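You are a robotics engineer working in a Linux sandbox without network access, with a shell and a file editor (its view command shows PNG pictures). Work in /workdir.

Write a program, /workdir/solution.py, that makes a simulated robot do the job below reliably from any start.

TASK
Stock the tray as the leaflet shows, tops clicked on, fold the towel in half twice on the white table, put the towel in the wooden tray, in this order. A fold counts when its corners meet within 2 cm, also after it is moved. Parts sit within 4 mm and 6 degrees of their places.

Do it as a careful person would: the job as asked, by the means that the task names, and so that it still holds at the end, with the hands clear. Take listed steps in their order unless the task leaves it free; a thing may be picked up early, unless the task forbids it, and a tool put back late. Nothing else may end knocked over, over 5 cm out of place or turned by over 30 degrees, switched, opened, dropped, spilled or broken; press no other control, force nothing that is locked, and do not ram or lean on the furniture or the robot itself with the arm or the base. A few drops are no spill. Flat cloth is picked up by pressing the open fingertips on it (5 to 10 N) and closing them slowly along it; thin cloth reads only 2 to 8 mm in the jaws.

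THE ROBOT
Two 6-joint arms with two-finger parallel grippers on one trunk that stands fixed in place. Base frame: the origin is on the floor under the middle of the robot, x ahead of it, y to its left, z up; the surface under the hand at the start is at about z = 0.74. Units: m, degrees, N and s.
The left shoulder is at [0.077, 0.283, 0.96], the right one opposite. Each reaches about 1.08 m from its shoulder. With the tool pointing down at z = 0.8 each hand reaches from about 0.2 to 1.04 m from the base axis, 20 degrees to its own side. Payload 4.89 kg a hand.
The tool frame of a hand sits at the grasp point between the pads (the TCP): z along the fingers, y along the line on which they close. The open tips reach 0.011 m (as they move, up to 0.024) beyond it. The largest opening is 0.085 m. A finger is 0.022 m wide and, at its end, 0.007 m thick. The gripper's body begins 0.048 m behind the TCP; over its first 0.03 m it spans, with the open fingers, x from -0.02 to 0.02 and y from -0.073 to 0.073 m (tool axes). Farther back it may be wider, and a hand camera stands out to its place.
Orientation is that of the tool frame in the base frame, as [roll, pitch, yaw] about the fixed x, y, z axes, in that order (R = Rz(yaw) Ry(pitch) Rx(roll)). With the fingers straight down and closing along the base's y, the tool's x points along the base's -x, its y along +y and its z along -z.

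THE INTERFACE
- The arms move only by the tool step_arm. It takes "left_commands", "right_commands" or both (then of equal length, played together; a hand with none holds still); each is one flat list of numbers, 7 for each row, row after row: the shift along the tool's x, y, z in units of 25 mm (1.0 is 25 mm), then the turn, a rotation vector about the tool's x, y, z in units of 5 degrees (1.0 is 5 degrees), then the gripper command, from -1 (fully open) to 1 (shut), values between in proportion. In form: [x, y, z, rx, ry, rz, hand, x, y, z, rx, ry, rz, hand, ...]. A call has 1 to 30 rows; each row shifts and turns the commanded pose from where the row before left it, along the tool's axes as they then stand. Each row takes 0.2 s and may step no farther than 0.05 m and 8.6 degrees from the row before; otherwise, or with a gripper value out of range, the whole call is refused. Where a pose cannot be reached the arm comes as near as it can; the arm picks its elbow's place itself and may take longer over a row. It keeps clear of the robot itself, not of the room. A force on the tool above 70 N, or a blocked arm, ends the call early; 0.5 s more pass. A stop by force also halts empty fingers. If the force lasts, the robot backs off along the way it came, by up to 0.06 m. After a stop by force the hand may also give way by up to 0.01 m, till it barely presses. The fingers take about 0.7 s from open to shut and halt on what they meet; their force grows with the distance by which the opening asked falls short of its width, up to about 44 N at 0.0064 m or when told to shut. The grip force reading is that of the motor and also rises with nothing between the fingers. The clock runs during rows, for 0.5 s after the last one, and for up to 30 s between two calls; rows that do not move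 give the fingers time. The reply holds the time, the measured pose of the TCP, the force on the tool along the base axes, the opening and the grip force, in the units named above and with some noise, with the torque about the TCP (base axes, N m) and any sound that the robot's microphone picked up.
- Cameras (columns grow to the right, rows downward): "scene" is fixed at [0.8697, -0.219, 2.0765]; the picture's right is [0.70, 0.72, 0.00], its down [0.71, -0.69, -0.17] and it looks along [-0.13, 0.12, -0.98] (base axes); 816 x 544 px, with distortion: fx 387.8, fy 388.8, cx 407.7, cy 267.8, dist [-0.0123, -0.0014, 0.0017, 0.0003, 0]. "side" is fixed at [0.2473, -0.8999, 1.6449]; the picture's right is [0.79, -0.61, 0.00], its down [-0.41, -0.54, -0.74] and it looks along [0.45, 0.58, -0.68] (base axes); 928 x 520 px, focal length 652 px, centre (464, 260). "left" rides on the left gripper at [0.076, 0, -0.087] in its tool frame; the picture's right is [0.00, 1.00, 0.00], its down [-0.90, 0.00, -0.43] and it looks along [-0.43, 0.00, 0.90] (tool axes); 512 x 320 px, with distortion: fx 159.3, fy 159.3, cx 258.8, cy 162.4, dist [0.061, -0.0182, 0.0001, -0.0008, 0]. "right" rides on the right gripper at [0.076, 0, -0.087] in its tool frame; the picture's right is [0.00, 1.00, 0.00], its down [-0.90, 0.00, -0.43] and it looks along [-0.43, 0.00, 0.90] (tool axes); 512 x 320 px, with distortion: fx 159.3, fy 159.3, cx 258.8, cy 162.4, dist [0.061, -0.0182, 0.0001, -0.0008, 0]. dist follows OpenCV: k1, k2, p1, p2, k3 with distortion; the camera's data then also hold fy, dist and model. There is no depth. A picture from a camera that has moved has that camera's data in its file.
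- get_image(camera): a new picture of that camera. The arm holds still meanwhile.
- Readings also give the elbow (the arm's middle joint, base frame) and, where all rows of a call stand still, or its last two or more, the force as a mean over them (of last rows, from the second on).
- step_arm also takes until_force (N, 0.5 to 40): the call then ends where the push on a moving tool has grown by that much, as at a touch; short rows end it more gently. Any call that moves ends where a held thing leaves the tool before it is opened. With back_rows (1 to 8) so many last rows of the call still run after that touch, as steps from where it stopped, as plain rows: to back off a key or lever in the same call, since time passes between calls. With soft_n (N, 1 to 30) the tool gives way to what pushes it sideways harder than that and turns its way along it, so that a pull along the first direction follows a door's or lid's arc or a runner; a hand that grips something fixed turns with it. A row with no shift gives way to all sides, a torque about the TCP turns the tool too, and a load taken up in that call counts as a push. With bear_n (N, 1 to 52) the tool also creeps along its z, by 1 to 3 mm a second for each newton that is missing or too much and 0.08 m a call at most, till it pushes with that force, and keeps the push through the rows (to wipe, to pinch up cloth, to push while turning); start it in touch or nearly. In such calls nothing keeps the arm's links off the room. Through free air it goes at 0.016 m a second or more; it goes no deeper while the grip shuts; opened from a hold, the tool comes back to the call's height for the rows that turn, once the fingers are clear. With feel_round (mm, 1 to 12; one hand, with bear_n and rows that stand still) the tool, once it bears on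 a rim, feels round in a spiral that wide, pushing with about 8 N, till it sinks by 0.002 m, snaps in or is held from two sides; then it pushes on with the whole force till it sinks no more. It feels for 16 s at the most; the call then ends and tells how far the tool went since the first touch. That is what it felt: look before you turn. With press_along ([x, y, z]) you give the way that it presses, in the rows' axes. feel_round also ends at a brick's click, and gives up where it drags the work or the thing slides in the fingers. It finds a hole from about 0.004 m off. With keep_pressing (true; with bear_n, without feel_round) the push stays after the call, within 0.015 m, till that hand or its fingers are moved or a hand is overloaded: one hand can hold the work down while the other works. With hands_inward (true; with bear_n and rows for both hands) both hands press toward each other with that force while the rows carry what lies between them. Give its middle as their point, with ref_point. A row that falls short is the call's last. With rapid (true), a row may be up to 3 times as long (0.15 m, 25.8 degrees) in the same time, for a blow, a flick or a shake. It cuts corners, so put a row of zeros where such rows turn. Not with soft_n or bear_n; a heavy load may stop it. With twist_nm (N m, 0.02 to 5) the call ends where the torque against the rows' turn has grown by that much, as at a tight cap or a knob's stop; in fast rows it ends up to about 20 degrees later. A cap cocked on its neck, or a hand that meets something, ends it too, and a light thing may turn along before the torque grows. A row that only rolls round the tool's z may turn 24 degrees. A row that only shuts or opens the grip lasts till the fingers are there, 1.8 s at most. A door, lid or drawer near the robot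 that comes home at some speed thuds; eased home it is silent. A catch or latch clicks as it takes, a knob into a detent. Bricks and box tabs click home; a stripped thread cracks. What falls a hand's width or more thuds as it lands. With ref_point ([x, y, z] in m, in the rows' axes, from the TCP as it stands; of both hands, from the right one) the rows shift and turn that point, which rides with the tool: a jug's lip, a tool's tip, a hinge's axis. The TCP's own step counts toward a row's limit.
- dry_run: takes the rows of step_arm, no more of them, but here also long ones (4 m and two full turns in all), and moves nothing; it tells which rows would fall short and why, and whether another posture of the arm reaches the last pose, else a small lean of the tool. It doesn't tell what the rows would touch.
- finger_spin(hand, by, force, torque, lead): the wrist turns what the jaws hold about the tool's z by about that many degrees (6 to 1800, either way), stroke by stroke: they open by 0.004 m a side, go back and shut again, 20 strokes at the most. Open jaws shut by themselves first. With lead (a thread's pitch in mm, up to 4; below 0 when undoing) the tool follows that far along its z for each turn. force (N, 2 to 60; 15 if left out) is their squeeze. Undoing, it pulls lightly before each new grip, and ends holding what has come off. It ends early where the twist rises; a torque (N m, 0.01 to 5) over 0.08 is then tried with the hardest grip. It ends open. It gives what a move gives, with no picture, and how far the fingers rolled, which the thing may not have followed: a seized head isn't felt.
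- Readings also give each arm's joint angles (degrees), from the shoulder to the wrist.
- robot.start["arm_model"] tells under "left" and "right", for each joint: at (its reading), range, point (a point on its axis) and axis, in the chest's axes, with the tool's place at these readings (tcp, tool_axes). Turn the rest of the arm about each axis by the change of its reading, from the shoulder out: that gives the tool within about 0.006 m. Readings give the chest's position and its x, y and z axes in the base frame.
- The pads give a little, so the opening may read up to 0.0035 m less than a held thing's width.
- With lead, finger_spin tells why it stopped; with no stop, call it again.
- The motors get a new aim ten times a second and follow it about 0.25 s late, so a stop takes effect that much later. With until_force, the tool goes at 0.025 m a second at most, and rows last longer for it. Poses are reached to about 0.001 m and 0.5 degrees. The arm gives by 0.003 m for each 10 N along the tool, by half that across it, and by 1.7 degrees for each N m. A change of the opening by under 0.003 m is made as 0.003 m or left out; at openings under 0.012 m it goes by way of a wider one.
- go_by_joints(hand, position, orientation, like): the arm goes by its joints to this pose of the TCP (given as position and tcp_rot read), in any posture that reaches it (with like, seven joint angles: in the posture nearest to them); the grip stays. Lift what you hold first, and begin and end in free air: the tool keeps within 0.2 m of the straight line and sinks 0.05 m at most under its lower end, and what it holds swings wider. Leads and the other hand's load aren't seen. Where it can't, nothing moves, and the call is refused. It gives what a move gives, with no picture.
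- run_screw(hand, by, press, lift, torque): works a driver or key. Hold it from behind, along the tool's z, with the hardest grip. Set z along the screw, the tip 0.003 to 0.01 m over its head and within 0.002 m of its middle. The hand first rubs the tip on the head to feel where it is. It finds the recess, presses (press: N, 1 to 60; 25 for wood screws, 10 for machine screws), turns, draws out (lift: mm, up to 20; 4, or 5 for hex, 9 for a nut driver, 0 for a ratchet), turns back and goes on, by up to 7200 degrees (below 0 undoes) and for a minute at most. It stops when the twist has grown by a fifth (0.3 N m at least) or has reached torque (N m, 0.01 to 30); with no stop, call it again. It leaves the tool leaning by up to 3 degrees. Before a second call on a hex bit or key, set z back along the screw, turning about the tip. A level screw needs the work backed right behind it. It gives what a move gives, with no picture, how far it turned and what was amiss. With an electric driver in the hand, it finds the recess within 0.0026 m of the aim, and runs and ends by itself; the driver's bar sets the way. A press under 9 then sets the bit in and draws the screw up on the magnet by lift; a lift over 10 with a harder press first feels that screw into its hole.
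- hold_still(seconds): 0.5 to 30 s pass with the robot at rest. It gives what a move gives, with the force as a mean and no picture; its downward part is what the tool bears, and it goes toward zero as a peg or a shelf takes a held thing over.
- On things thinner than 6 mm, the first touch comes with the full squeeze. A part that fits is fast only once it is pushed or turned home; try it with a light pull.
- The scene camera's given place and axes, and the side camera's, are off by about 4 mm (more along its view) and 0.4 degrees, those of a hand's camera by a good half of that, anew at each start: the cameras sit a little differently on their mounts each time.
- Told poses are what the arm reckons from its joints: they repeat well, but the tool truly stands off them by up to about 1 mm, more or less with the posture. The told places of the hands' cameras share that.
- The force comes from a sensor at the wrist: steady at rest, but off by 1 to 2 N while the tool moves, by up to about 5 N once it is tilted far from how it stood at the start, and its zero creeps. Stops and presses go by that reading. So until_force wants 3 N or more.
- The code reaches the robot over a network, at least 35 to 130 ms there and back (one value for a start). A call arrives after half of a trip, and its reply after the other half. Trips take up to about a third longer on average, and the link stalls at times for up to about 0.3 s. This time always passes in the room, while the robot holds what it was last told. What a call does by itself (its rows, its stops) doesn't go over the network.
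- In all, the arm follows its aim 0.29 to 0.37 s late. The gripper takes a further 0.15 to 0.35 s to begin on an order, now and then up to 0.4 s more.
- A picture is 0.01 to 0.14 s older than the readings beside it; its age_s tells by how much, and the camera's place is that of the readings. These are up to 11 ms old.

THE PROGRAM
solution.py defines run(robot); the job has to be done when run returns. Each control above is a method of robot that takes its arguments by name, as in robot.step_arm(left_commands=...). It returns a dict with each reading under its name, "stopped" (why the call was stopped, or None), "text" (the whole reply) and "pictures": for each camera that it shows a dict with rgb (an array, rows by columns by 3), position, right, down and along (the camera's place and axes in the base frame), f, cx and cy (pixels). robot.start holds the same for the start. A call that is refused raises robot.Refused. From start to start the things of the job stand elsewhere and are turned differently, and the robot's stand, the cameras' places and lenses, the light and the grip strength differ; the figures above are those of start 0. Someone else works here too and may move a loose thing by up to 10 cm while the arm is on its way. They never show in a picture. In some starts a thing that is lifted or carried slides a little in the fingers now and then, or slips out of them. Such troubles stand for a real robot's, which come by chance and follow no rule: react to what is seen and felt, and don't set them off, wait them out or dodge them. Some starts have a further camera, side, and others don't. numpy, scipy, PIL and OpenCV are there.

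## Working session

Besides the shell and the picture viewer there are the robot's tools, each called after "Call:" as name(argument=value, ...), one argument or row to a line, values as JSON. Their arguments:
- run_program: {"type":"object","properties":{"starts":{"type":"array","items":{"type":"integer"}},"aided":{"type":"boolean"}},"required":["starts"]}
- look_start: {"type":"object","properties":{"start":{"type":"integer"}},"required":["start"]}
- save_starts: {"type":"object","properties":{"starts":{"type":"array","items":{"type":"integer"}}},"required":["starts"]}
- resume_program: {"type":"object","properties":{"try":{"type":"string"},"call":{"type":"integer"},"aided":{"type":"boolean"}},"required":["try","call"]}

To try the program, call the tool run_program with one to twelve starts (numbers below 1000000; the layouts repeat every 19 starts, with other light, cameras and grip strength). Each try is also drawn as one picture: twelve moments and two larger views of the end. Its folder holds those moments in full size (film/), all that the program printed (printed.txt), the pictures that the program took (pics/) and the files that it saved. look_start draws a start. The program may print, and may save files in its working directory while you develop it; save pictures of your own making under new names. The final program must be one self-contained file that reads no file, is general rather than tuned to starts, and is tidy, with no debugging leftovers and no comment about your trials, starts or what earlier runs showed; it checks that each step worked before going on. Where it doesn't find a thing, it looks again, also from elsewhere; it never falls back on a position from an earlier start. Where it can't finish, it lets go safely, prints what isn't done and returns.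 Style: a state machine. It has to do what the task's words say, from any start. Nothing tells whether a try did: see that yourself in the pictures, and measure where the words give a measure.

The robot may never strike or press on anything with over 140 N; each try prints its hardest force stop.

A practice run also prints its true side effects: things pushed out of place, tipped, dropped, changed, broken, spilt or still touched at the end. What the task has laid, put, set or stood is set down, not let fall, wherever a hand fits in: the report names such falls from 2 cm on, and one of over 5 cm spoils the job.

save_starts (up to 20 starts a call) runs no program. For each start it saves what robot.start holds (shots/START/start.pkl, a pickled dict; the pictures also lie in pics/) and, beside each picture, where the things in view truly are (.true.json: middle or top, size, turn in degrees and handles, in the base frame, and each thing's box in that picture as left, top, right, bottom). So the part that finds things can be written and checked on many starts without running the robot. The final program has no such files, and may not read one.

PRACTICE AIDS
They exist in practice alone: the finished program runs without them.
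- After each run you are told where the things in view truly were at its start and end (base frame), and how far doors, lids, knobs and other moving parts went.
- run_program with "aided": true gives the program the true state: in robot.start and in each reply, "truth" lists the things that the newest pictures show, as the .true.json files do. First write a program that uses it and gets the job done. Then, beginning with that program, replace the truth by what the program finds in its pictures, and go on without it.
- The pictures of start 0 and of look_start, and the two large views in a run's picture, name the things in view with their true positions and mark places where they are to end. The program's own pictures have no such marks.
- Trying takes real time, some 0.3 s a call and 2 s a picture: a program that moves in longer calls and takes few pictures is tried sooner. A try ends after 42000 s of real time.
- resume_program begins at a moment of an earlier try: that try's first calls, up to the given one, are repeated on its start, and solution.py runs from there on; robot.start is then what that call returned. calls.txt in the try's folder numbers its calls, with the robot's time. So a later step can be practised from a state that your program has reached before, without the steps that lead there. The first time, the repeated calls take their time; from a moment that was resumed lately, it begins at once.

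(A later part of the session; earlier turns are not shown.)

```bash
cd /workdir; mkdir -p dev view; python3 -c "
import pickle,json,glob
for i in range(19):
    s=pickle.load(open(f'shots/{i}/start.pkl','rb'))
    print('==',i,s['left_position'],s['left_tcp_rot'],s['right_position'],s['chest position'],{c:(p['rgb'].shape[:2],round(p['f'])) for c,p in s['pictures'].items()}, s['pictures']['scene']['position'], s['pictures']['side']['position'])
    seen={}
    for f in glob.glob(f'shots/{i}/pics/*.true.json'):
        for t in json.load(open(f))['things']:
            k=(t['name'],str(t.get('centre',t.get('top'))))
            seen[k]=t
    for k in sorted(seen):
        t=seen[k]
        print('   ',k[0],k[1],t.get('size'),t.get('yaw'),t.get('tilt'),t.get('own_corners',''),t.get('lies_open',''),t.get('top_z',''))
" | cut -c1-220
```

```text
== 0 [0.6461, 0.3592, 1.0614] [179.9, 0.0, 180.0] [0.6172, -0.1963, 1.0845] [0.0002, -0.0001, 0.96] {'scene': ((544, 816), 388), 'right': ((320, 512), 159), 'left': ((320, 512), 159), 'side': ((520, 928), 652)} [ 0.8697 
    leaflet [0.891, -0.38, 0.873] [0.42, 0.193, 0.265] -83.0 0   
    oil cruet [0.553, 0.446, 0.791] [0.042, 0.042, 0.102] 141.0 0   
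    pepper shaker [0.479, 0.445, 0.77] [0.042, 0.042, 0.06] 21.0 0   
    pourer [0.645, 0.357, 0.75] [0.023, 0.023, 0.052] 96.0 94   
    pourer [0.764, 0.329, 0.75] [0.023, 0.023, 0.052] 135.0 94   
    pourer holder [0.484, 0.345, 0.75] [0.044, 0.1, 0.02] -90.0 0   
    salt shaker [0.511, 0.214, 0.77] [0.042, 0.042, 0.06] -170.0 0   
    shaker top [0.73, 0.23, 0.748] [0.042, 0.042, 0.017] 170.0 0   
    shaker top [0.839, 0.214, 0.748] [0.042, 0.042, 0.017] 27.0 0   
    towel [0.537, 0.044, 0.761] None None None [[0.499, -0.074, 0.744], [0.581, -0.073, 0.741], [0.578, 0.137, 0.741], [0.432, 0.096, 0.742]] 0.25 0.816
    vinegar cruet [0.773, 0.436, 0.791] [0.042, 0.042, 0.102] -87.0 0   
    white table [0.734, -0.07, 0.74] [1.18, 0.68] -90.0 None   
    wooden tray [0.535, -0.365, 0.746] [0.27, 0.198] -90.0 None   
    wooden tray [0.569, -0.365, 0.753] [0.284, 0.28, 0.026] -90.0 0   
== 1 [0.4428, 0.4385, 1.0395] [180.0, 0.0, 179.9] [0.559, -0.0324, 1.0044] [0.0001, 0.0001, 0.9599] {'scene': ((544, 816), 570), 'right': ((320, 512), 159), 'left': ((320, 512), 159), 'side': ((520, 928), 467)} [1.0604 0
    oil cruet [0.703, 0.537, 0.791] [0.042, 0.042, 0.102] 29.0 0   
    pepper shaker [0.926, 0.526, 0.77] [0.042, 0.042, 0.06] -91.0 0   
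    pourer [0.566, 0.343, 0.75] [0.023, 0.023, 0.052] 164.0 94   
    pourer [0.669, 0.357, 0.75] [0.023, 0.023, 0.052] -114.0 94   
    pourer holder [0.634, 0.445, 0.75] [0.044, 0.1, 0.02] -90.0 0   
    salt shaker [0.627, 0.528, 0.77] [0.042, 0.042, 0.06] 64.0 0   
    shaker top [0.793, 0.456, 0.748] [0.042, 0.042, 0.017] 33.0 0   
    shaker top [0.874, 0.35, 0.748] [0.042, 0.042, 0.017] -27.0 0   
    towel [0.723, 0.095, 0.76] None None None [[0.738, -0.029, 0.741], [0.795, 0.055, 0.741], [0.803, 0.218, 0.741], [0.573, 0.114, 0.742]] 0.29 0.809
    vinegar cruet [0.661, 0.291, 0.791] [0.042, 0.042, 0.102] 114.0 0   
    white table [0.884, 0.03, 0.74] [1.18, 0.68] -90.0 None   
    wooden tray [0.685, -0.265, 0.746] [0.27, 0.198] -90.0 None   
    wooden tray [0.719, -0.265, 0.753] [0.284, 0.28, 0.026] -90.0 0   
== 2 [0.6671, 0.3732, 1.0032] [-180.0, 0.0, -180.0] [0.6402, -0.2032, 1.0467] [-0.0001, -0.0001, 0.96] {'scene': ((544, 816), 361), 'right': ((320, 512), 159), 'left': ((320, 512), 159), 'side': ((520, 928), 714)} [ 0.80
    leaflet [0.996, -0.181, 0.873] [0.42, 0.193, 0.265] -102.0 0   
    oil cruet [0.555, 0.452, 0.791] [0.042, 0.042, 0.102] -127.0 0   
    pepper shaker [0.856, 0.11, 0.77] [0.042, 0.042, 0.06] -84.0 0   
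    pourer [0.499, 0.134, 0.75] [0.023, 0.023, 0.052] 146.0 94   
    pourer [0.682, 0.295, 0.75] [0.023, 0.023, 0.052] 122.0 94   
    pourer holder [0.584, 0.345, 0.75] [0.044, 0.1, 0.02] -90.0 0   
    salt shaker [0.588, 0.199, 0.77] [0.042, 0.042, 0.06] 171.0 0   
    shaker top [0.757, 0.39, 0.748] [0.042, 0.042, 0.017] -17.0 0   
    shaker top [0.907, 0.178, 0.748] [0.042, 0.042, 0.017] -113.0 0   
    towel [0.685, 0.065, 0.76] None None None [[0.65, -0.068, 0.741], [0.744, -0.038, 0.744], [0.811, 0.178, 0.756], [0.558, 0.149, 0.741]] 0.33 0.798
    vinegar cruet [0.92, 0.374, 0.791] [0.042, 0.042, 0.102] -145.0 0   
    white table [0.834, -0.07, 0.74] [1.18, 0.68] -90.0 None   
    wooden tray [0.635, -0.365, 0.746] [0.27, 0.198] -90.0 None   
    wooden tray [0.669, -0.365, 0.753] [0.284, 0.28, 0.026] -90.0 0   
== 3 [0.5198, 0.2096, 1.082] [180.0, 0.0, 180.0] [0.5866, -0.2052, 1.0493] [-0.0, -0.0, 0.9599] {'scene': ((544, 816), 616), 'right': ((320, 512), 159), 'left': ((320, 512), 159), 'side': ((520, 928), 686)} [ 0.9324 -0.0
    leaflet [0.91, -0.223, 0.873] [0.42, 0.193, 0.265] -90.0 0   
    oil cruet [0.581, 0.152, 0.791] [0.042, 0.042, 0.102] 176.0 0   
    pepper shaker [0.507, 0.385, 0.77] [0.042, 0.042, 0.06] 2.0 0   
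    pourer [0.438, 0.206, 0.75] [0.023, 0.023, 0.052] -179.0 94   
    pourer [0.601, 0.436, 0.75] [0.023, 0.023, 0.052] 146.0 94   
    pourer holder [0.534, 0.295, 0.75] [0.044, 0.1, 0.02] -90.0 0   
    salt shaker [0.926, 0.135, 0.77] [0.042, 0.042, 0.06] -90.0 0   
    shaker top [0.816, 0.172, 0.748] [0.042, 0.042, 0.017] 141.0 0   
    shaker top [0.816, 0.328, 0.748] [0.042, 0.042, 0.017] 159.0 0   
    towel [0.581, -0.039, 0.763] None None None [[0.563, -0.152, 0.741], [0.649, -0.088, 0.741], [0.644, 0.097, 0.769], [0.516, -0.048, 0.743]] 0.23 0.806
    vinegar cruet [0.51, 0.206, 0.791] [0.042, 0.042, 0.102] -77.0 0   
    white table [0.784, -0.12, 0.74] [1.18, 0.68] -90.0 None   
    wooden tray [0.585, -0.415, 0.746] [0.27, 0.198] -90.0 None   
    wooden tray [0.619, -0.415, 0.753] [0.284, 0.28, 0.026] -90.0 0   
== 4 [0.6432, 0.4033, 0.999] [-179.9, 0.1, 180.0] [0.6256, -0.1583, 1.0113] [-0.0, 0.0, 0.9601] {'scene': ((544, 816), 627), 'right': ((320, 512), 159), 'left': ((320, 512), 159), 'side': ((520, 928), 464)} [0.3592 0.019
    leaflet [0.94, -0.281, 0.873] [0.42, 0.193, 0.265] -103.0 0   
    oil cruet [0.602, 0.477, 0.791] [0.042, 0.042, 0.102] -80.0 0   
    pepper shaker [0.693, 0.353, 0.77] [0.042, 0.042, 0.06] -42.0 0   
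    pourer [0.545, 0.171, 0.75] [0.023, 0.023, 0.052] -101.0 94   
    pourer [0.856, 0.389, 0.75] [0.023, 0.023, 0.052] 81.0 94   
    pourer holder [0.534, 0.395, 0.75] [0.044, 0.1, 0.02] -90.0 0   
    salt shaker [0.582, 0.262, 0.77] [0.042, 0.042, 0.06] -114.0 0   
    shaker top [0.685, 0.443, 0.748] [0.042, 0.042, 0.017] 15.0 0   
    shaker top [0.889, 0.303, 0.748] [0.042, 0.042, 0.017] 97.0 0   
    towel [0.646, 0.129, 0.764] None None None [[0.593, 0.023, 0.741], [0.687, 0.07, 0.741], [0.771, 0.226, 0.758], [0.618, 0.157, 0.778]] 0.24 0.809
    vinegar cruet [0.499, 0.46, 0.791] [0.042, 0.042, 0.102] 173.0 0   
    white table [0.784, -0.02, 0.74] [1.18, 0.68] -90.0 None   
    wooden tray [0.585, -0.315, 0.746] [0.27, 0.198] -90.0 None   
    wooden tray [0.619, -0.315, 0.753] [0.284, 0.28, 0.026] -90.0 0   
== 5 [0.585, 0.414, 1.0066] [-180.0, 0.0, -180.0] [0.5483, -0.1151, 1.0396] [0.0, 0.0002, 0.9601] {'scene': ((544, 816), 398), 'right': ((320, 512), 159), 'left': ((320, 512), 159), 'side': ((520, 928), 714)} [0.9673 0.0
    oil cruet [0.769, 0.565, 0.791] [0.042, 0.042, 0.102] -82.0 0   
    pepper shaker [0.83, 0.358, 0.77] [0.042, 0.042, 0.06] -9.0 0   
    pourer [0.616, 0.203, 0.75] [0.023, 0.023, 0.052] -146.0 94   
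    pourer [0.616, 0.545, 0.75] [0.023, 0.023, 0.052] -176.0 94   
    pourer holder [0.634, 0.445, 0.75] [0.044, 0.1, 0.02] -90.0 0   
    salt shaker [1.025, 0.258, 0.77] [0.042, 0.042, 0.06] 67.0 0   
    shaker top [0.717, 0.346, 0.748] [0.042, 0.042, 0.017] -67.0 0   
    shaker top [0.928, 0.443, 0.748] [0.042, 0.042, 0.017] 96.0 0   
    towel [0.797, 0.125, 0.761] None None None [[0.777, 0.0, 0.741], [0.854, 0.068, 0.741], [0.861, 0.256, 0.769], [0.767, 0.119, 0.749]] 0.23 0.806
    vinegar cruet [0.589, 0.377, 0.791] [0.042, 0.042, 0.102] 71.0 0   
    white table [0.884, 0.03, 0.74] [1.18, 0.68] -90.0 None   
    wooden tray [0.685, -0.265, 0.746] [0.27, 0.198] -90.0 None   
    wooden tray [0.719, -0.265, 0.753] [0.284, 0.28, 0.026] -90.0 0   
== 6 [0.5378, 0.4344, 1.0716] [-179.9, 0.0, 180.0] [0.6432, -0.1544, 0.9989] [-0.0001, -0.0001, 0.96] {'scene': ((544, 816), 717), 'right': ((320, 512), 159), 'left': ((320, 512), 159), 'side': ((520, 928), 391)} [ 0.300
    leaflet [1.007, -0.29, 0.873] [0.42, 0.193, 0.265] -84.0 0   
    oil cruet [0.574, 0.272, 0.791] [0.042, 0.042, 0.102] -102.0 0   
    pepper shaker [0.941, 0.271, 0.77] [0.042, 0.042, 0.06] 33.0 0   
    pourer [0.668, 0.205, 0.75] [0.023, 0.023, 0.052] -151.0 94   
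    pourer [0.79, 0.415, 0.75] [0.023, 0.023, 0.052] -155.0 94   
    pourer holder [0.634, 0.395, 0.75] [0.044, 0.1, 0.02] -90.0 0   
    salt shaker [0.575, 0.487, 0.77] [0.042, 0.042, 0.06] -1.0 0   
    shaker top [0.668, 0.468, 0.748] [0.042, 0.042, 0.017] -33.0 0   
    shaker top [1.018, 0.38, 0.748] [0.042, 0.042, 0.017] -110.0 0   
    towel [0.771, 0.072, 0.762] None None None [[0.727, -0.026, 0.741], [0.808, 0.024, 0.741], [0.819, 0.199, 0.778], [0.642, 0.089, 0.763]] 0.22 0.804
    vinegar cruet [0.763, 0.309, 0.791] [0.042, 0.042, 0.102] 92.0 0   
    white table [0.884, -0.02, 0.74] [1.18, 0.68] -90.0 None   
    wooden tray [0.685, -0.315, 0.746] [0.27, 0.198] -90.0 None   
    wooden tray [0.719, -0.315, 0.753] [0.284, 0.28, 0.026] -90.0 0   
== 7 [0.607, 0.2689, 1.0313] [180.0, 0.0, -180.0] [0.5931, -0.1455, 1.0454] [0.0001, 0.0, 0.9601] {'scene': ((544, 816), 486), 'right': ((320, 512), 159), 'left': ((320, 512), 159), 'side': ((520, 928), 644)} [ 0.9548 -0
    oil cruet [0.682, 0.476, 0.791] [0.042, 0.042, 0.102] -171.0 0   
    pepper shaker [0.924, 0.233, 0.77] [0.042, 0.042, 0.06] -47.0 0   
    pourer [0.633, 0.27, 0.75] [0.023, 0.023, 0.052] -118.0 94   
    pourer [0.767, 0.473, 0.75] [0.023, 0.023, 0.052] -166.0 94   
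    pourer holder [0.684, 0.345, 0.75] [0.044, 0.1, 0.02] -90.0 0   
    salt shaker [0.679, 0.099, 0.77] [0.042, 0.042, 0.06] -128.0 0   
    shaker top [0.748, 0.265, 0.748] [0.042, 0.042, 0.017] 127.0 0   
    shaker top [0.915, 0.335, 0.748] [0.042, 0.042, 0.017] 39.0 0   
    towel [0.791, 0.012, 0.762] None None None [[0.776, -0.121, 0.741], [0.851, -0.051, 0.741], [0.875, 0.16, 0.741], [0.653, 0.069, 0.794]] 0.31 0.808
    vinegar cruet [1.092, 0.124, 0.791] [0.042, 0.042, 0.102] -23.0 0   
    white table [0.934, -0.07, 0.74] [1.18, 0.68] -90.0 None   
    wooden tray [0.735, -0.365, 0.746] [0.27, 0.198] -90.0 None   
    wooden tray [0.769, -0.365, 0.753] [0.284, 0.28, 0.026] -90.0 0   
== 8 [0.498, 0.3479, 1.0111] [180.0, 0.0, 179.9] [0.5476, -0.1172, 1.0327] [-0.0001, 0.0001, 0.9601] {'scene': ((544, 816), 634), 'right': ((320, 512), 159), 'left': ((320, 512), 159), 'side': ((520, 928), 638)} [0.8825 
    leaflet [0.911, -0.157, 0.873] [0.42, 0.193, 0.265] -85.0 0   
    oil cruet [0.45, 0.249, 0.791] [0.042, 0.042, 0.102] 31.0 0   
    pepper shaker [0.693, 0.323, 0.77] [0.042, 0.042, 0.06] 93.0 0   
    pourer [0.456, 0.448, 0.75] [0.023, 0.023, 0.052] 47.0 94   
    pourer [0.512, 0.279, 0.75] [0.023, 0.023, 0.052] -173.0 94   
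    pourer holder [0.484, 0.395, 0.75] [0.044, 0.1, 0.02] -90.0 0   
    salt shaker [0.883, 0.236, 0.77] [0.042, 0.042, 0.06] -88.0 0   
    shaker top [0.484, 0.517, 0.748] [0.042, 0.042, 0.017] 43.0 0   
    shaker top [0.771, 0.418, 0.748] [0.042, 0.042, 0.017] -160.0 0   
    towel [0.607, 0.068, 0.764] None None None [[0.552, -0.048, 0.745], [0.65, -0.006, 0.741], [0.713, 0.191, 0.741], [0.573, 0.106, 0.773]] 0.25 0.807
    vinegar cruet [0.613, 0.311, 0.791] [0.042, 0.042, 0.102] -50.0 0   
    white table [0.734, -0.02, 0.74] [1.18, 0.68] -90.0 None   
    wooden tray [0.535, -0.315, 0.746] [0.27, 0.198] -90.0 None   
    wooden tray [0.569, -0.315, 0.753] [0.284, 0.28, 0.026] -90.0 0   
== 9 [0.5974, 0.4036, 1.0336] [-180.0, 0.0, -180.0] [0.5927, -0.1638, 1.0066] [0.0001, 0.0001, 0.96] {'scene': ((544, 816), 643), 'right': ((320, 512), 159), 'left': ((320, 512), 159), 'side': ((520, 928), 447)} [ 0.4624
    oil cruet [0.83, 0.337, 0.791] [0.042, 0.042, 0.102] 92.0 0   
    pepper shaker [0.757, 0.24, 0.77] [0.042, 0.042, 0.06] -92.0 0   
    pourer [0.596, 0.224, 0.75] [0.023, 0.023, 0.052] 155.0 94   
    pourer [0.646, 0.274, 0.75] [0.023, 0.023, 0.052] -176.0 94   
    pourer holder [0.634, 0.345, 0.75] [0.044, 0.1, 0.02] -90.0 0   
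    salt shaker [0.602, 0.474, 0.77] [0.042, 0.042, 0.06] -18.0 0   
    shaker top [0.855, 0.427, 0.748] [0.042, 0.042, 0.017] 78.0 0   
    shaker top [0.931, 0.206, 0.748] [0.042, 0.042, 0.017] 152.0 0   
    towel [0.761, 0.097, 0.762] None None None [[0.732, -0.023, 0.768], [0.805, 0.029, 0.741], [0.865, 0.2, 0.741], [0.629, 0.193, 0.742]] 0.28 0.813
    vinegar cruet [0.681, 0.472, 0.791] [0.042, 0.042, 0.102] 63.0 0   
    white table [0.884, -0.07, 0.74] [1.18, 0.68] -90.0 None   
    wooden tray [0.685, -0.365, 0.746] [0.27, 0.198] -90.0 None   
    wooden tray [0.719, -0.365, 0.753] [0.284, 0.28, 0.026] -90.0 0   
== 10 [0.6117, 0.3441, 1.0014] [180.0, 0.0, 180.0] [0.5446, -0.1321, 1.0089] [0.0001, -0.0001, 0.9599] {'scene': ((544, 816), 569), 'right': ((320, 512), 159), 'left': ((320, 512), 159), 'side': ((520, 928), 650)} [ 0.63
    oil cruet [0.626, 0.198, 0.791] [0.042, 0.042, 0.102] 176.0 0   
    pepper shaker [0.732, 0.32, 0.77] [0.042, 0.042, 0.06] -33.0 0   
    pourer [0.658, 0.321, 0.75] [0.023, 0.023, 0.052] -26.0 94   
    pourer [0.741, 0.415, 0.75] [0.023, 0.023, 0.052] 47.0 94   
    pourer holder [0.584, 0.345, 0.75] [0.044, 0.1, 0.02] -90.0 0   
    salt shaker [0.861, 0.315, 0.77] [0.042, 0.042, 0.06] -46.0 0   
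    shaker top [0.555, 0.463, 0.748] [0.042, 0.042, 0.017] 138.0 0   
    shaker top [0.819, 0.433, 0.748] [0.042, 0.042, 0.017] 63.0 0   
    towel [0.712, 0.02, 0.761] None None None [[0.675, -0.102, 0.741], [0.77, -0.051, 0.741], [0.819, 0.143, 0.761], [0.648, 0.066, 0.774]] 0.27 0.805
    vinegar cruet [0.517, 0.104, 0.791] [0.042, 0.042, 0.102] 28.0 0   
    white table [0.834, -0.07, 0.74] [1.18, 0.68] -90.0 None   
    wooden tray [0.635, -0.365, 0.746] [0.27, 0.198] -90.0 None   
    wooden tray [0.669, -0.365, 0.753] [0.284, 0.28, 0.026] -90.0 0   
== 11 [0.7, 0.3225, 1.0456] [180.0, 0.0, 180.0] [0.5618, -0.276, 0.9847] [0.0, -0.0, 0.9599] {'scene': ((544, 816), 541), 'right': ((320, 512), 159), 'left': ((320, 512), 159), 'side': ((520, 928), 714)} [ 0.3548 -0.1915
    oil cruet [0.589, -0.002, 0.791] [0.042, 0.042, 0.102] 178.0 0   
    pepper shaker [0.978, 0.245, 0.77] [0.042, 0.042, 0.06] -63.0 0   
    pourer [0.583, 0.411, 0.75] [0.023, 0.023, 0.052] 151.0 94   
    pourer [0.882, 0.254, 0.75] [0.023, 0.023, 0.052] 8.0 94   
    pourer holder [0.584, 0.295, 0.75] [0.044, 0.1, 0.02] -90.0 0   
    salt shaker [0.601, 0.193, 0.77] [0.042, 0.042, 0.06] -156.0 0   
    shaker top [0.72, 0.305, 0.748] [0.042, 0.042, 0.017] -45.0 0   
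    shaker top [0.803, 0.297, 0.748] [0.042, 0.042, 0.017] -170.0 0   
    towel [0.731, -0.011, 0.762] None None None [[0.664, -0.118, 0.741], [0.763, -0.12, 0.748], [0.828, 0.11, 0.77], [0.638, 0.068, 0.743]] 0.25 0.815
    vinegar cruet [0.716, 0.213, 0.791] [0.042, 0.042, 0.102] 112.0 0   
    white table [0.834, -0.12, 0.74] [1.18, 0.68] -90.0 None   
    wooden tray [0.635, -0.415, 0.746] [0.27, 0.198] -90.0 None   
    wooden tray [0.669, -0.415, 0.753] [0.284, 0.28, 0.026] -90.0 0   
== 12 [0.6413, 0.3903, 1.0127] [180.0, 0.0, 180.0] [0.6519, -0.226, 1.0039] [-0.0001, -0.0, 0.9598] {'scene': ((544, 816), 576), 'right': ((320, 512), 159), 'left': ((320, 512), 159), 'side': ((520, 928), 635)} [0.8809 0
    leaflet [0.925, -0.245, 0.873] [0.42, 0.193, 0.265] -87.0 0   
    oil cruet [0.489, 0.054, 0.791] [0.042, 0.042, 0.102] -68.0 0   
    pepper shaker [0.495, 0.217, 0.77] [0.042, 0.042, 0.06] -127.0 0   
    pourer [0.467, 0.309, 0.75] [0.023, 0.023, 0.052] -150.0 94   
    pourer [0.781, 0.265, 0.75] [0.023, 0.023, 0.052] 140.0 94   
    pourer holder [0.534, 0.295, 0.75] [0.044, 0.1, 0.02] -90.0 0   
    salt shaker [0.631, 0.333, 0.77] [0.042, 0.042, 0.06] 21.0 0   
    shaker top [0.493, 0.387, 0.748] [0.042, 0.042, 0.017] 7.0 0   
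    shaker top [0.846, 0.372, 0.748] [0.042, 0.042, 0.017] -134.0 0   
    towel [0.635, -0.045, 0.762] None None None [[0.573, -0.157, 0.741], [0.661, -0.163, 0.744], [0.748, 0.086, 0.761], [0.543, 0.052, 0.742]] 0.28 0.815
    vinegar cruet [0.69, 0.225, 0.791] [0.042, 0.042, 0.102] 166.0 0   
    white table [0.784, -0.12, 0.74] [1.18, 0.68] -90.0 None   
    wooden tray [0.585, -0.415, 0.746] [0.27, 0.198] -90.0 None   
    wooden tray [0.619, -0.415, 0.753] [0.284, 0.28, 0.026] -90.0 0   
== 13 [0.6776, 0.2905, 1.0153] [-180.0, 0.0, -180.0] [0.597, -0.1476, 1.0436] [0.0, 0.0, 0.9598] {'scene': ((544, 816), 626), 'right': ((320, 512), 159), 'left': ((320, 512), 159), 'side': ((520, 928), 697)} [ 0.4078 -0.
    oil cruet [0.64, 0.241, 0.791] [0.042, 0.042, 0.102] -150.0 0   
    pepper shaker [0.557, 0.476, 0.77] [0.042, 0.042, 0.06] -7.0 0   
    pourer [0.495, 0.269, 0.75] [0.023, 0.023, 0.052] 141.0 94   
    pourer [0.741, 0.31, 0.75] [0.023, 0.023, 0.052] -28.0 94   
    pourer holder [0.584, 0.345, 0.75] [0.044, 0.1, 0.02] -90.0 0   
    salt shaker [0.524, 0.155, 0.77] [0.042, 0.042, 0.06] -132.0 0   
    shaker top [0.822, 0.216, 0.748] [0.042, 0.042, 0.017] 176.0 0   
    shaker top [0.886, 0.333, 0.748] [0.042, 0.042, 0.017] -61.0 0   
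    towel [0.724, 0.015, 0.761] None None None [[0.698, -0.106, 0.741], [0.778, -0.045, 0.741], [0.828, 0.138, 0.741], [0.634, 0.072, 0.759]] 0.27 0.797
    vinegar cruet [0.511, 0.408, 0.791] [0.042, 0.042, 0.102] -176.0 0   
    white table [0.834, -0.07, 0.74] [1.18, 0.68] -90.0 None   
    wooden tray [0.635, -0.365, 0.746] [0.27, 0.198] -90.0 None   
    wooden tray [0.669, -0.365, 0.753] [0.284, 0.28, 0.026] -90.0 0   
== 14 [0.6867, 0.335, 1.0194] [180.0, 0.0, 180.0] [0.5432, -0.1403, 1.071] [0.0001, 0.0, 0.9601] {'scene': ((544, 816), 376), 'right': ((320, 512), 159), 'left': ((320, 512), 159), 'side': ((520, 928), 714)} [ 0.9739 -0.
    oil cruet [0.578, 0.383, 0.791] [0.042, 0.042, 0.102] -61.0 0   
    pepper shaker [0.833, 0.41, 0.77] [0.042, 0.042, 0.06] -59.0 0   
    pourer [0.57, 0.231, 0.75] [0.023, 0.023, 0.052] -74.0 94   
    pourer [0.867, 0.216, 0.75] [0.023, 0.023, 0.052] 96.0 94   
    pourer holder [0.584, 0.295, 0.75] [0.044, 0.1, 0.02] -90.0 0   
    salt shaker [0.746, 0.232, 0.77] [0.042, 0.042, 0.06] 151.0 0   
    shaker top [0.758, 0.402, 0.748] [0.042, 0.042, 0.017] -119.0 0   
    shaker top [0.913, 0.309, 0.748] [0.042, 0.042, 0.017] 172.0 0   
    towel [0.726, -0.041, 0.76] None None None [[0.702, -0.166, 0.741], [0.782, -0.143, 0.746], [0.804, 0.112, 0.764], [0.62, -0.024, 0.76]] 0.27 0.796
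    vinegar cruet [0.54, 0.062, 0.791] [0.042, 0.042, 0.102] -174.0 0   
    white table [0.834, -0.12, 0.74] [1.18, 0.68] -90.0 None   
    wooden tray [0.635, -0.415, 0.746] [0.27, 0.198] -90.0 None   
== 15 [0.574, 0.3164, 1.0095] [-180.0, 0.0, -180.0] [0.6094, -0.1525, 0.9841] [-0.0, 0.0001, 0.96] {'scene': ((544, 816), 387), 'right': ((320, 512), 159), 'left': ((320, 512), 159), 'side': ((520, 928), 714)} [ 1.0649 -
    oil cruet [0.985, 0.318, 0.791] [0.042, 0.042, 0.102] 157.0 0   
    pepper shaker [0.595, 0.081, 0.77] [0.042, 0.042, 0.06] -128.0 0   
    pourer [0.578, 0.414, 0.75] [0.023, 0.023, 0.052] 147.0 94   
    pourer [0.883, 0.204, 0.751] [0.023, 0.023, 0.052] -84.0 94   
    pourer holder [0.634, 0.345, 0.75] [0.044, 0.1, 0.02] -90.0 0   
    salt shaker [0.671, 0.272, 0.77] [0.042, 0.042, 0.06] 28.0 0   
    shaker top [0.675, 0.444, 0.748] [0.042, 0.042, 0.017] -48.0 0   
    shaker top [0.799, 0.376, 0.748] [0.042, 0.042, 0.017] 57.0 0   
    towel [0.763, 0.07, 0.761] None None None [[0.723, -0.056, 0.741], [0.802, 0.004, 0.741], [0.87, 0.182, 0.741], [0.704, 0.091, 0.777]] 0.27 0.804
    vinegar cruet [0.879, 0.341, 0.791] [0.042, 0.042, 0.102] 140.0 0   
    white table [0.884, -0.07, 0.74] [1.18, 0.68] -90.0 None   
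    wooden tray [0.685, -0.365, 0.746] [0.27, 0.198] -90.0 None   
    wooden tray [0.719, -0.365, 0.753] [0.284, 0.28, 0.026] -90.0 0   
== 16 [0.4722, 0.4143, 1.068] [-180.0, 0.0, 180.0] [0.5598, -0.0294, 0.9823] [0.0001, -0.0, 0.9601] {'scene': ((544, 816), 638), 'right': ((320, 512), 159), 'left': ((320, 512), 159), 'side': ((520, 928), 426)} [ 0.3455 
    oil cruet [0.748, 0.56, 0.791] [0.042, 0.042, 0.102] 86.0 0   
    pepper shaker [0.605, 0.327, 0.77] [0.042, 0.042, 0.06] -76.0 0   
    pourer [0.773, 0.496, 0.75] [0.023, 0.023, 0.052] 46.0 94   
    pourer [0.877, 0.504, 0.75] [0.023, 0.023, 0.052] 82.0 94   
    pourer holder [0.534, 0.445, 0.75] [0.044, 0.1, 0.02] -90.0 0   
    salt shaker [0.526, 0.568, 0.77] [0.042, 0.042, 0.06] 89.0 0   
    shaker top [0.75, 0.41, 0.748] [0.042, 0.042, 0.017] 46.0 0   
    shaker top [0.946, 0.284, 0.748] [0.042, 0.042, 0.017] 146.0 0   
    towel [0.642, 0.19, 0.765] None None None [[0.61, 0.079, 0.741], [0.689, 0.14, 0.741], [0.734, 0.279, 0.741], [0.508, 0.254, 0.742]] 0.27 0.821
    vinegar cruet [0.526, 0.355, 0.791] [0.042, 0.042, 0.102] 101.0 0   
    white table [0.784, 0.03, 0.74] [1.18, 0.68] -90.0 None   
    wooden tray [0.585, -0.265, 0.746] [0.27, 0.198] -90.0 None   
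    wooden tray [0.619, -0.265, 0.753] [0.284, 0.28, 0.026] -90.0 0   
== 17 [0.5175, 0.393, 0.9954] [180.0, 0.0, -180.0] [0.5584, -0.0499, 1.0335] [0.0001, -0.0, 0.9599] {'scene': ((544, 816), 624), 'right': ((320, 512), 159), 'left': ((320, 512), 159), 'side': ((520, 928), 714)} [0.9579 0
    leaflet [0.922, -0.211, 0.873] [0.42, 0.193, 0.265] -99.0 0   
    oil cruet [0.445, 0.514, 0.791] [0.042, 0.042, 0.102] 60.0 0   
    pepper shaker [0.589, 0.487, 0.77] [0.042, 0.042, 0.06] 96.0 0   
    pourer [0.433, 0.357, 0.75] [0.023, 0.023, 0.052] 52.0 94   
    pourer [0.575, 0.362, 0.75] [0.023, 0.023, 0.052] 119.0 94   
    pourer holder [0.484, 0.395, 0.75] [0.044, 0.1, 0.02] -90.0 0   
    salt shaker [0.443, 0.268, 0.77] [0.042, 0.042, 0.06] 106.0 0   
    shaker top [0.749, 0.221, 0.748] [0.042, 0.042, 0.017] -5.0 0   
    shaker top [0.819, 0.374, 0.748] [0.042, 0.042, 0.017] 71.0 0   
    towel [0.613, 0.035, 0.763] None None None [[0.578, -0.082, 0.741], [0.653, -0.017, 0.741], [0.698, 0.154, 0.767], [0.58, 0.059, 0.777]] 0.22 0.807
    vinegar cruet [0.825, 0.256, 0.791] [0.042, 0.042, 0.102] -82.0 0   
    white table [0.734, -0.02, 0.74] [1.18, 0.68] -90.0 None   
    wooden tray [0.535, -0.315, 0.746] [0.27, 0.198] -90.0 None   
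    wooden tray [0.569, -0.315, 0.753] [0.284, 0.28, 0.026] -90.0 0   
== 18 [0.5683, 0.2558, 1.0697] [180.0, 0.1, -180.0] [0.6072, -0.2652, 1.0878] [-0.0001, 0.0001, 0.96] {'scene': ((544, 816), 640), 'right': ((320, 512), 159), 'left': ((320, 512), 159), 'side': ((520, 928), 588)} [ 1.110
    oil cruet [0.617, 0.049, 0.791] [0.042, 0.042, 0.102] 135.0 0   
    pepper shaker [0.971, 0.366, 0.77] [0.042, 0.042, 0.06] -43.0 0   
    pourer [0.588, 0.314, 0.75] [0.023, 0.023, 0.052] 127.0 94   
    pourer [0.938, 0.266, 0.75] [0.023, 0.023, 0.052] 130.0 94   
    pourer holder [0.648, 0.298, 0.75] [0.044, 0.1, 0.02] -92.0 0   
    salt shaker [0.648, 0.143, 0.77] [0.042, 0.042, 0.06] -16.0 0   
    shaker top [0.746, 0.347, 0.748] [0.042, 0.042, 0.017] -46.0 0   
    shaker top [0.867, 0.183, 0.748] [0.042, 0.042, 0.017] 162.0 0   
    towel [0.763, 0.02, 0.761] None None None [[0.723, -0.106, 0.741], [0.802, -0.047, 0.741], [0.87, 0.131, 0.741], [0.704, 0.04, 0.777]] 0.27 0.804
    vinegar cruet [0.907, 0.076, 0.791] [0.042, 0.042, 0.102] -123.0 0   
    white table [0.884, -0.12, 0.74] [1.18, 0.68] -90.0 None   
    wooden tray [0.685, -0.415, 0.746] [0.27, 0.198] -90.0 None   
    wooden tray [0.719, -0.415, 0.753] [0.284, 0.28, 0.026] -90.0 0   
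```

```bash
cd /workdir; python3 -c "
import cv2,numpy as np
for cam in ['scene','side']:
  for k in range(0,19,6):
    ims=[]
    for i in range(k,k+6):
        im=cv2.imread(f'shots/{min(i,18)}/pics/000_{cam}.png')
        cv2.putText(im,str(min(i,18)),(10,30),0,1,(0,0,255),2)
        ims.append(im)
    cv2.imwrite(f'view/m_{cam}_{k}.png',np.vstack([np.hstack(ims[j:j+2]) for j in (0,2,4)]))
"
```

```text
(no output)
```

View /workdir/view/m_scene_0.png

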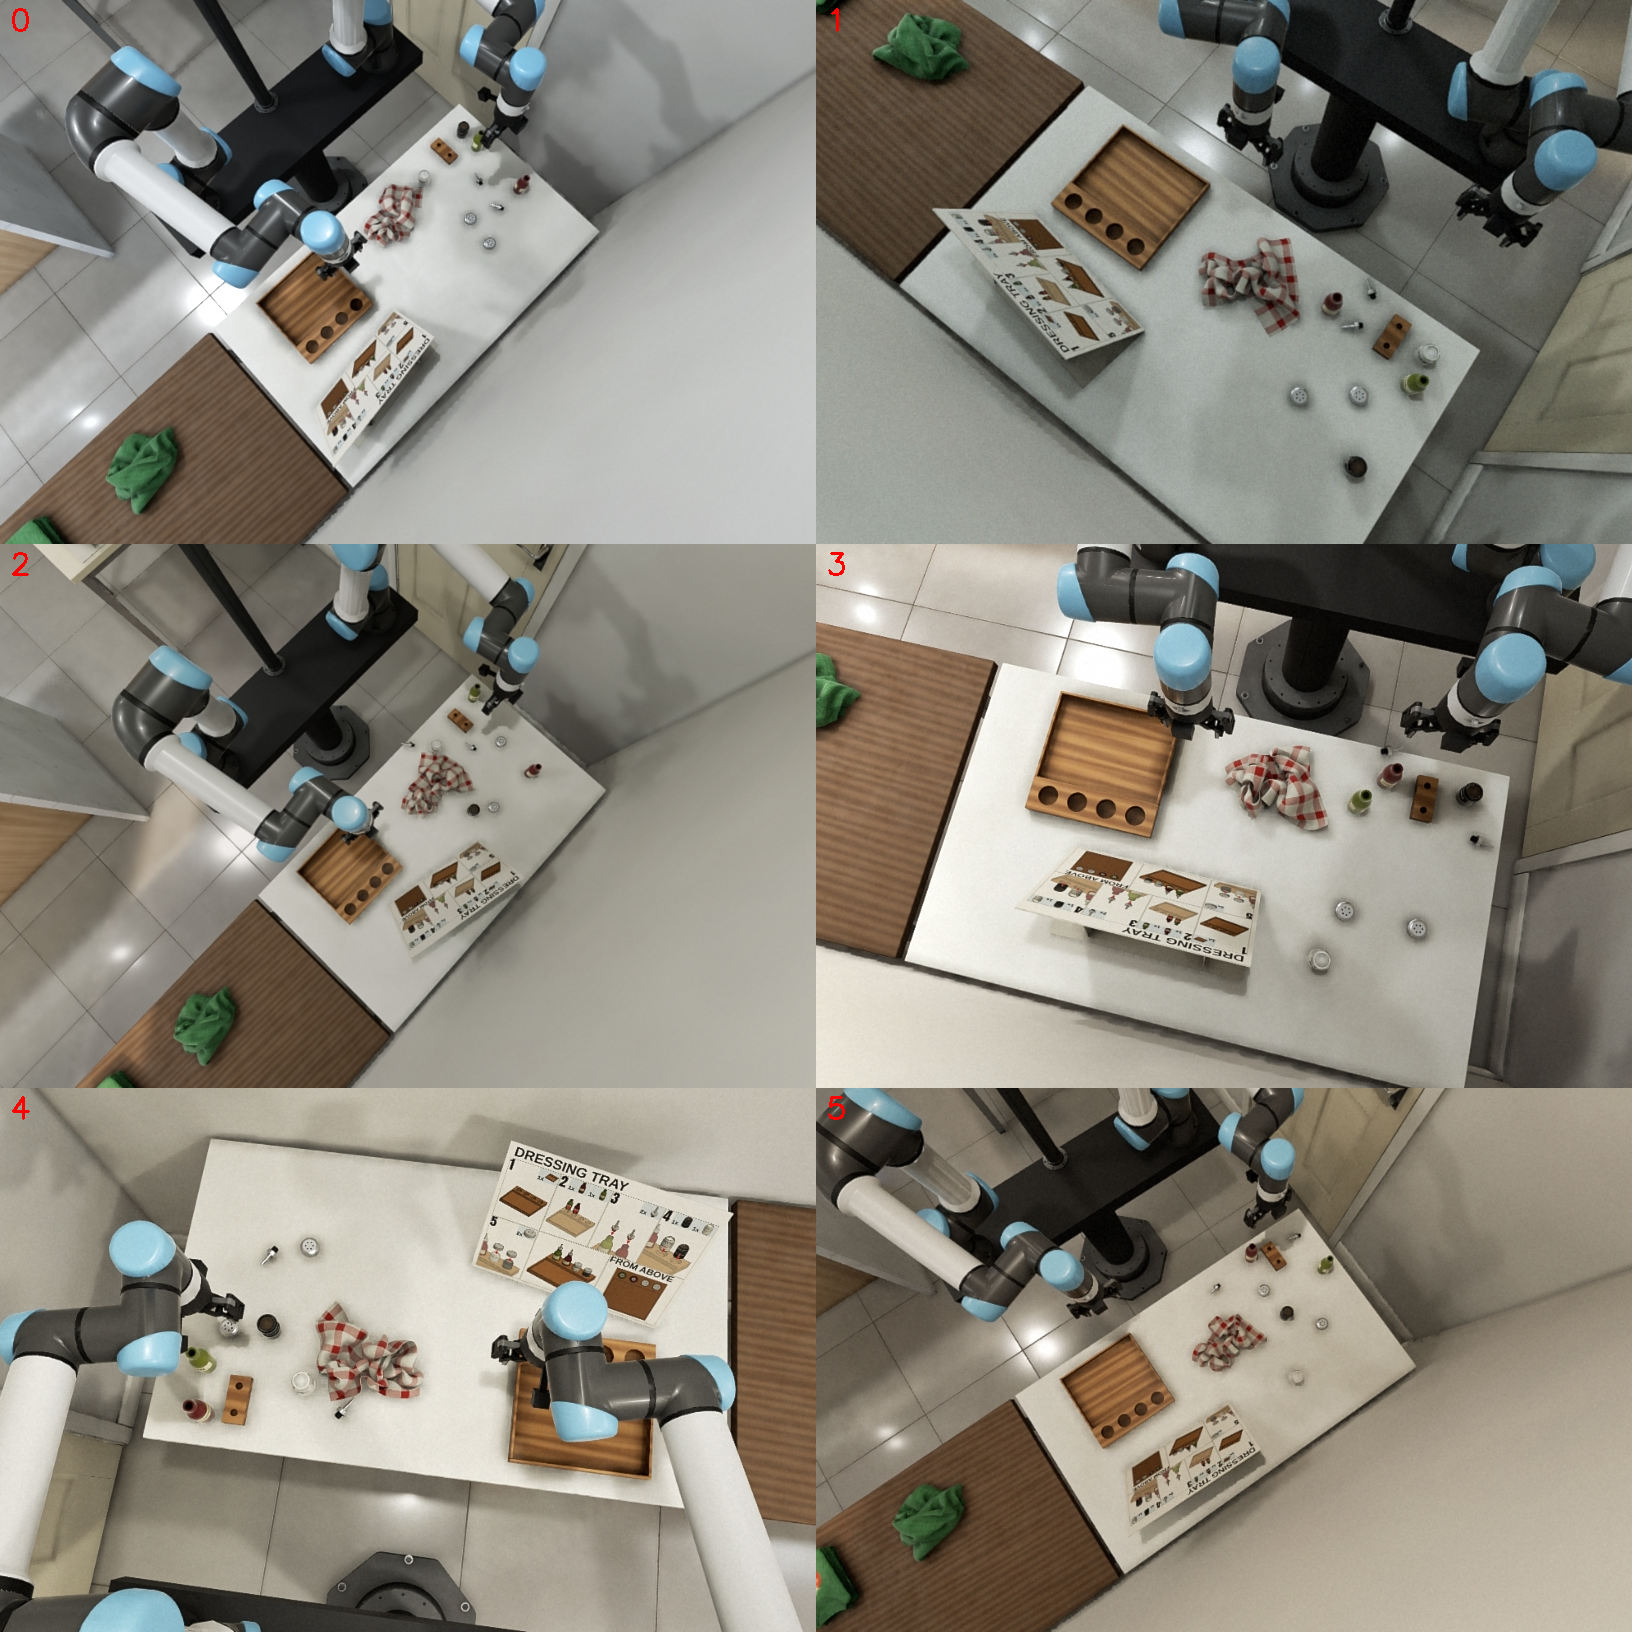

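View /workdir/view/m_side_0.png

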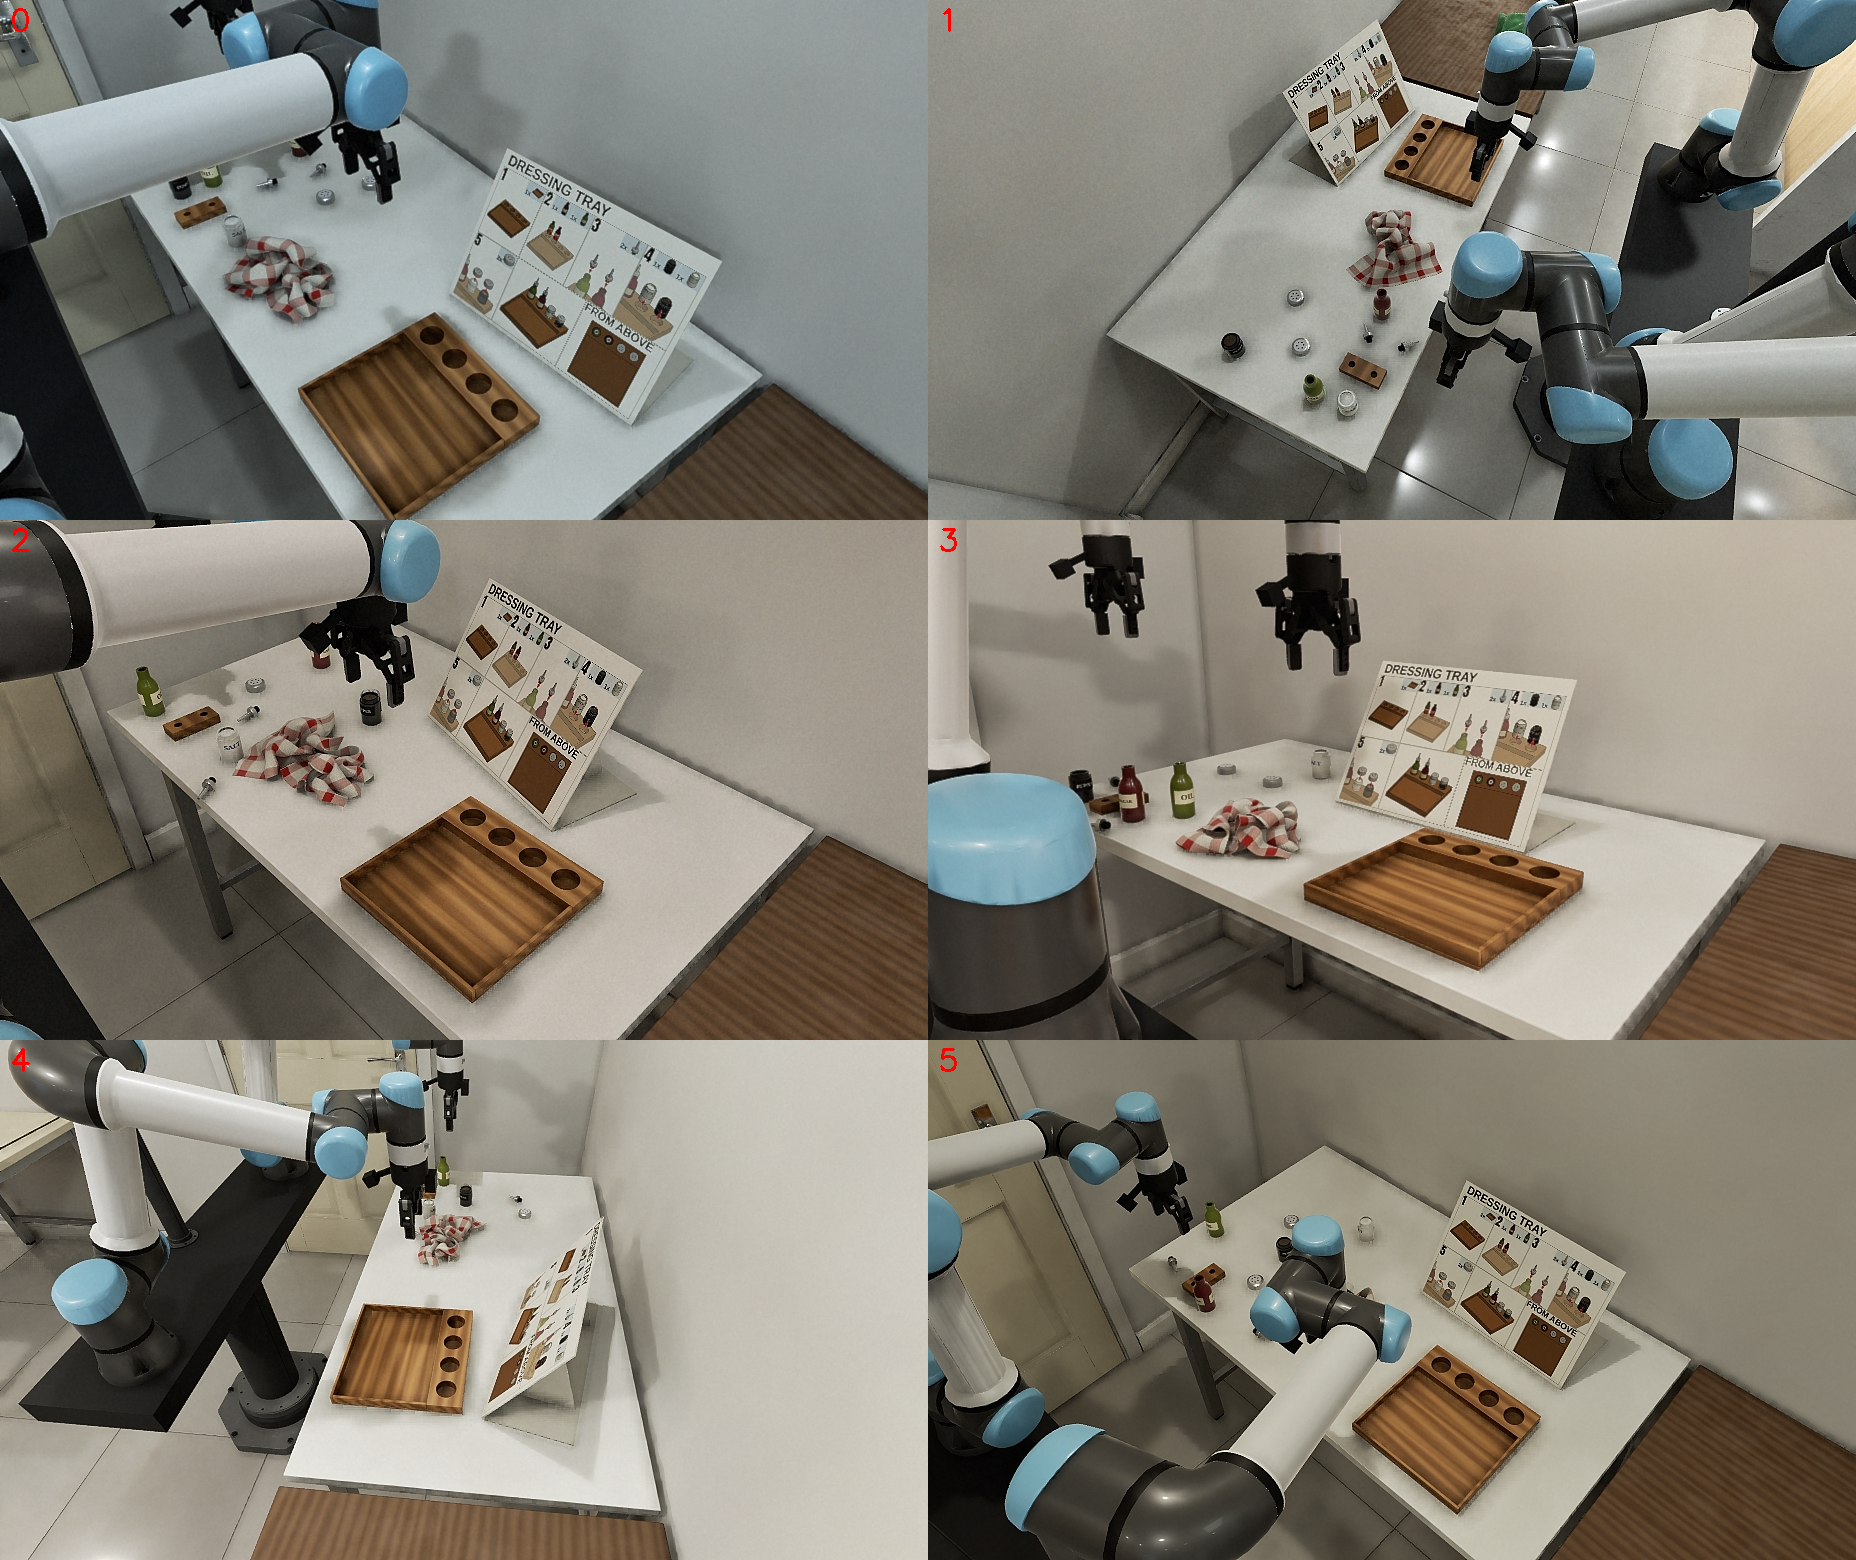

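```bash
cd /workdir; cat > dev/common.py <<'EOF'
import pickle, json, glob, numpy as np, cv2
def load(i): return pickle.load(open(f'/workdir/shots/{i}/start.pkl','rb'))
def truth(i):
    seen={}
    for f in sorted(glob.glob(f'/workdir/shots/{i}/pics/*.true.json')):
        for t in json.load(open(f))['things']:
            seen[(t['name'],str(t.get('centre',t.get('top'))))]=t
    return list(seen.values())
def project(p,P):
    P=np.asarray(P,float); d=P-np.asarray(p['position'])
    x=d@np.asarray(p['right']); y=d@np.asarray(p['down']); z=d@np.asarray(p['along'])
    x=x/z;y=y/z
    k=p.get('dist')
    if k is not None:
        r2=x*x+y*y; rad=1+k[0]*r2+k[1]*r2*r2+k[4]*r2**3
        x,y=x*rad+2*k[2]*x*y+k[3]*(r2+2*x*x), y*rad+k[2]*(r2+2*y*y)+2*k[3]*x*y
    return np.stack([p['f']*x+p['cx'],p.get('fy',p['f'])*y+p['cy']],-1)
def loadpic(png):
    p=json.load(open(png[:-4]+'.json'))
    for k in ('position','right','down','along','dist'):
        if k in p: p[k]=np.array(p[k],float)
    p['rgb']=cv2.imread(png)[:,:,::-1].copy()
    return p
def rect(p,o,u,v,w,h,res):
    a,b=np.meshgrid(np.arange(w)*res,np.arange(h)*res)
    P=np.asarray(o)+a[...,None]*np.asarray(u)+b[...,None]*np.asarray(v)
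    q=project(p,P).astype(np.float32)
    return cv2.remap(p['rgb'],q[...,0],q[...,1],cv2.INTER_CUBIC)
def save(name,rgb): cv2.imwrite(f'/workdir/view/{name}.png',np.ascontiguousarray(rgb[:,:,::-1]))
EOF
python3 -c "
import sys; sys.path.insert(0,'dev')
from common import *
s=load(0); im=s['pictures']['side']['rgb'][140:440,440:730]
a=cv2.resize(im,None,fx=3.5,fy=3.5,interpolation=cv2.INTER_CUBIC)
s=load(4); im=s['pictures']['scene']['rgb'][40:250,460:750]
b=cv2.resize(im,None,fx=3.5,fy=3.5,interpolation=cv2.INTER_CUBIC)
save('leaf',np.vstack([a,b]))
"
```

```text
(no output)
```

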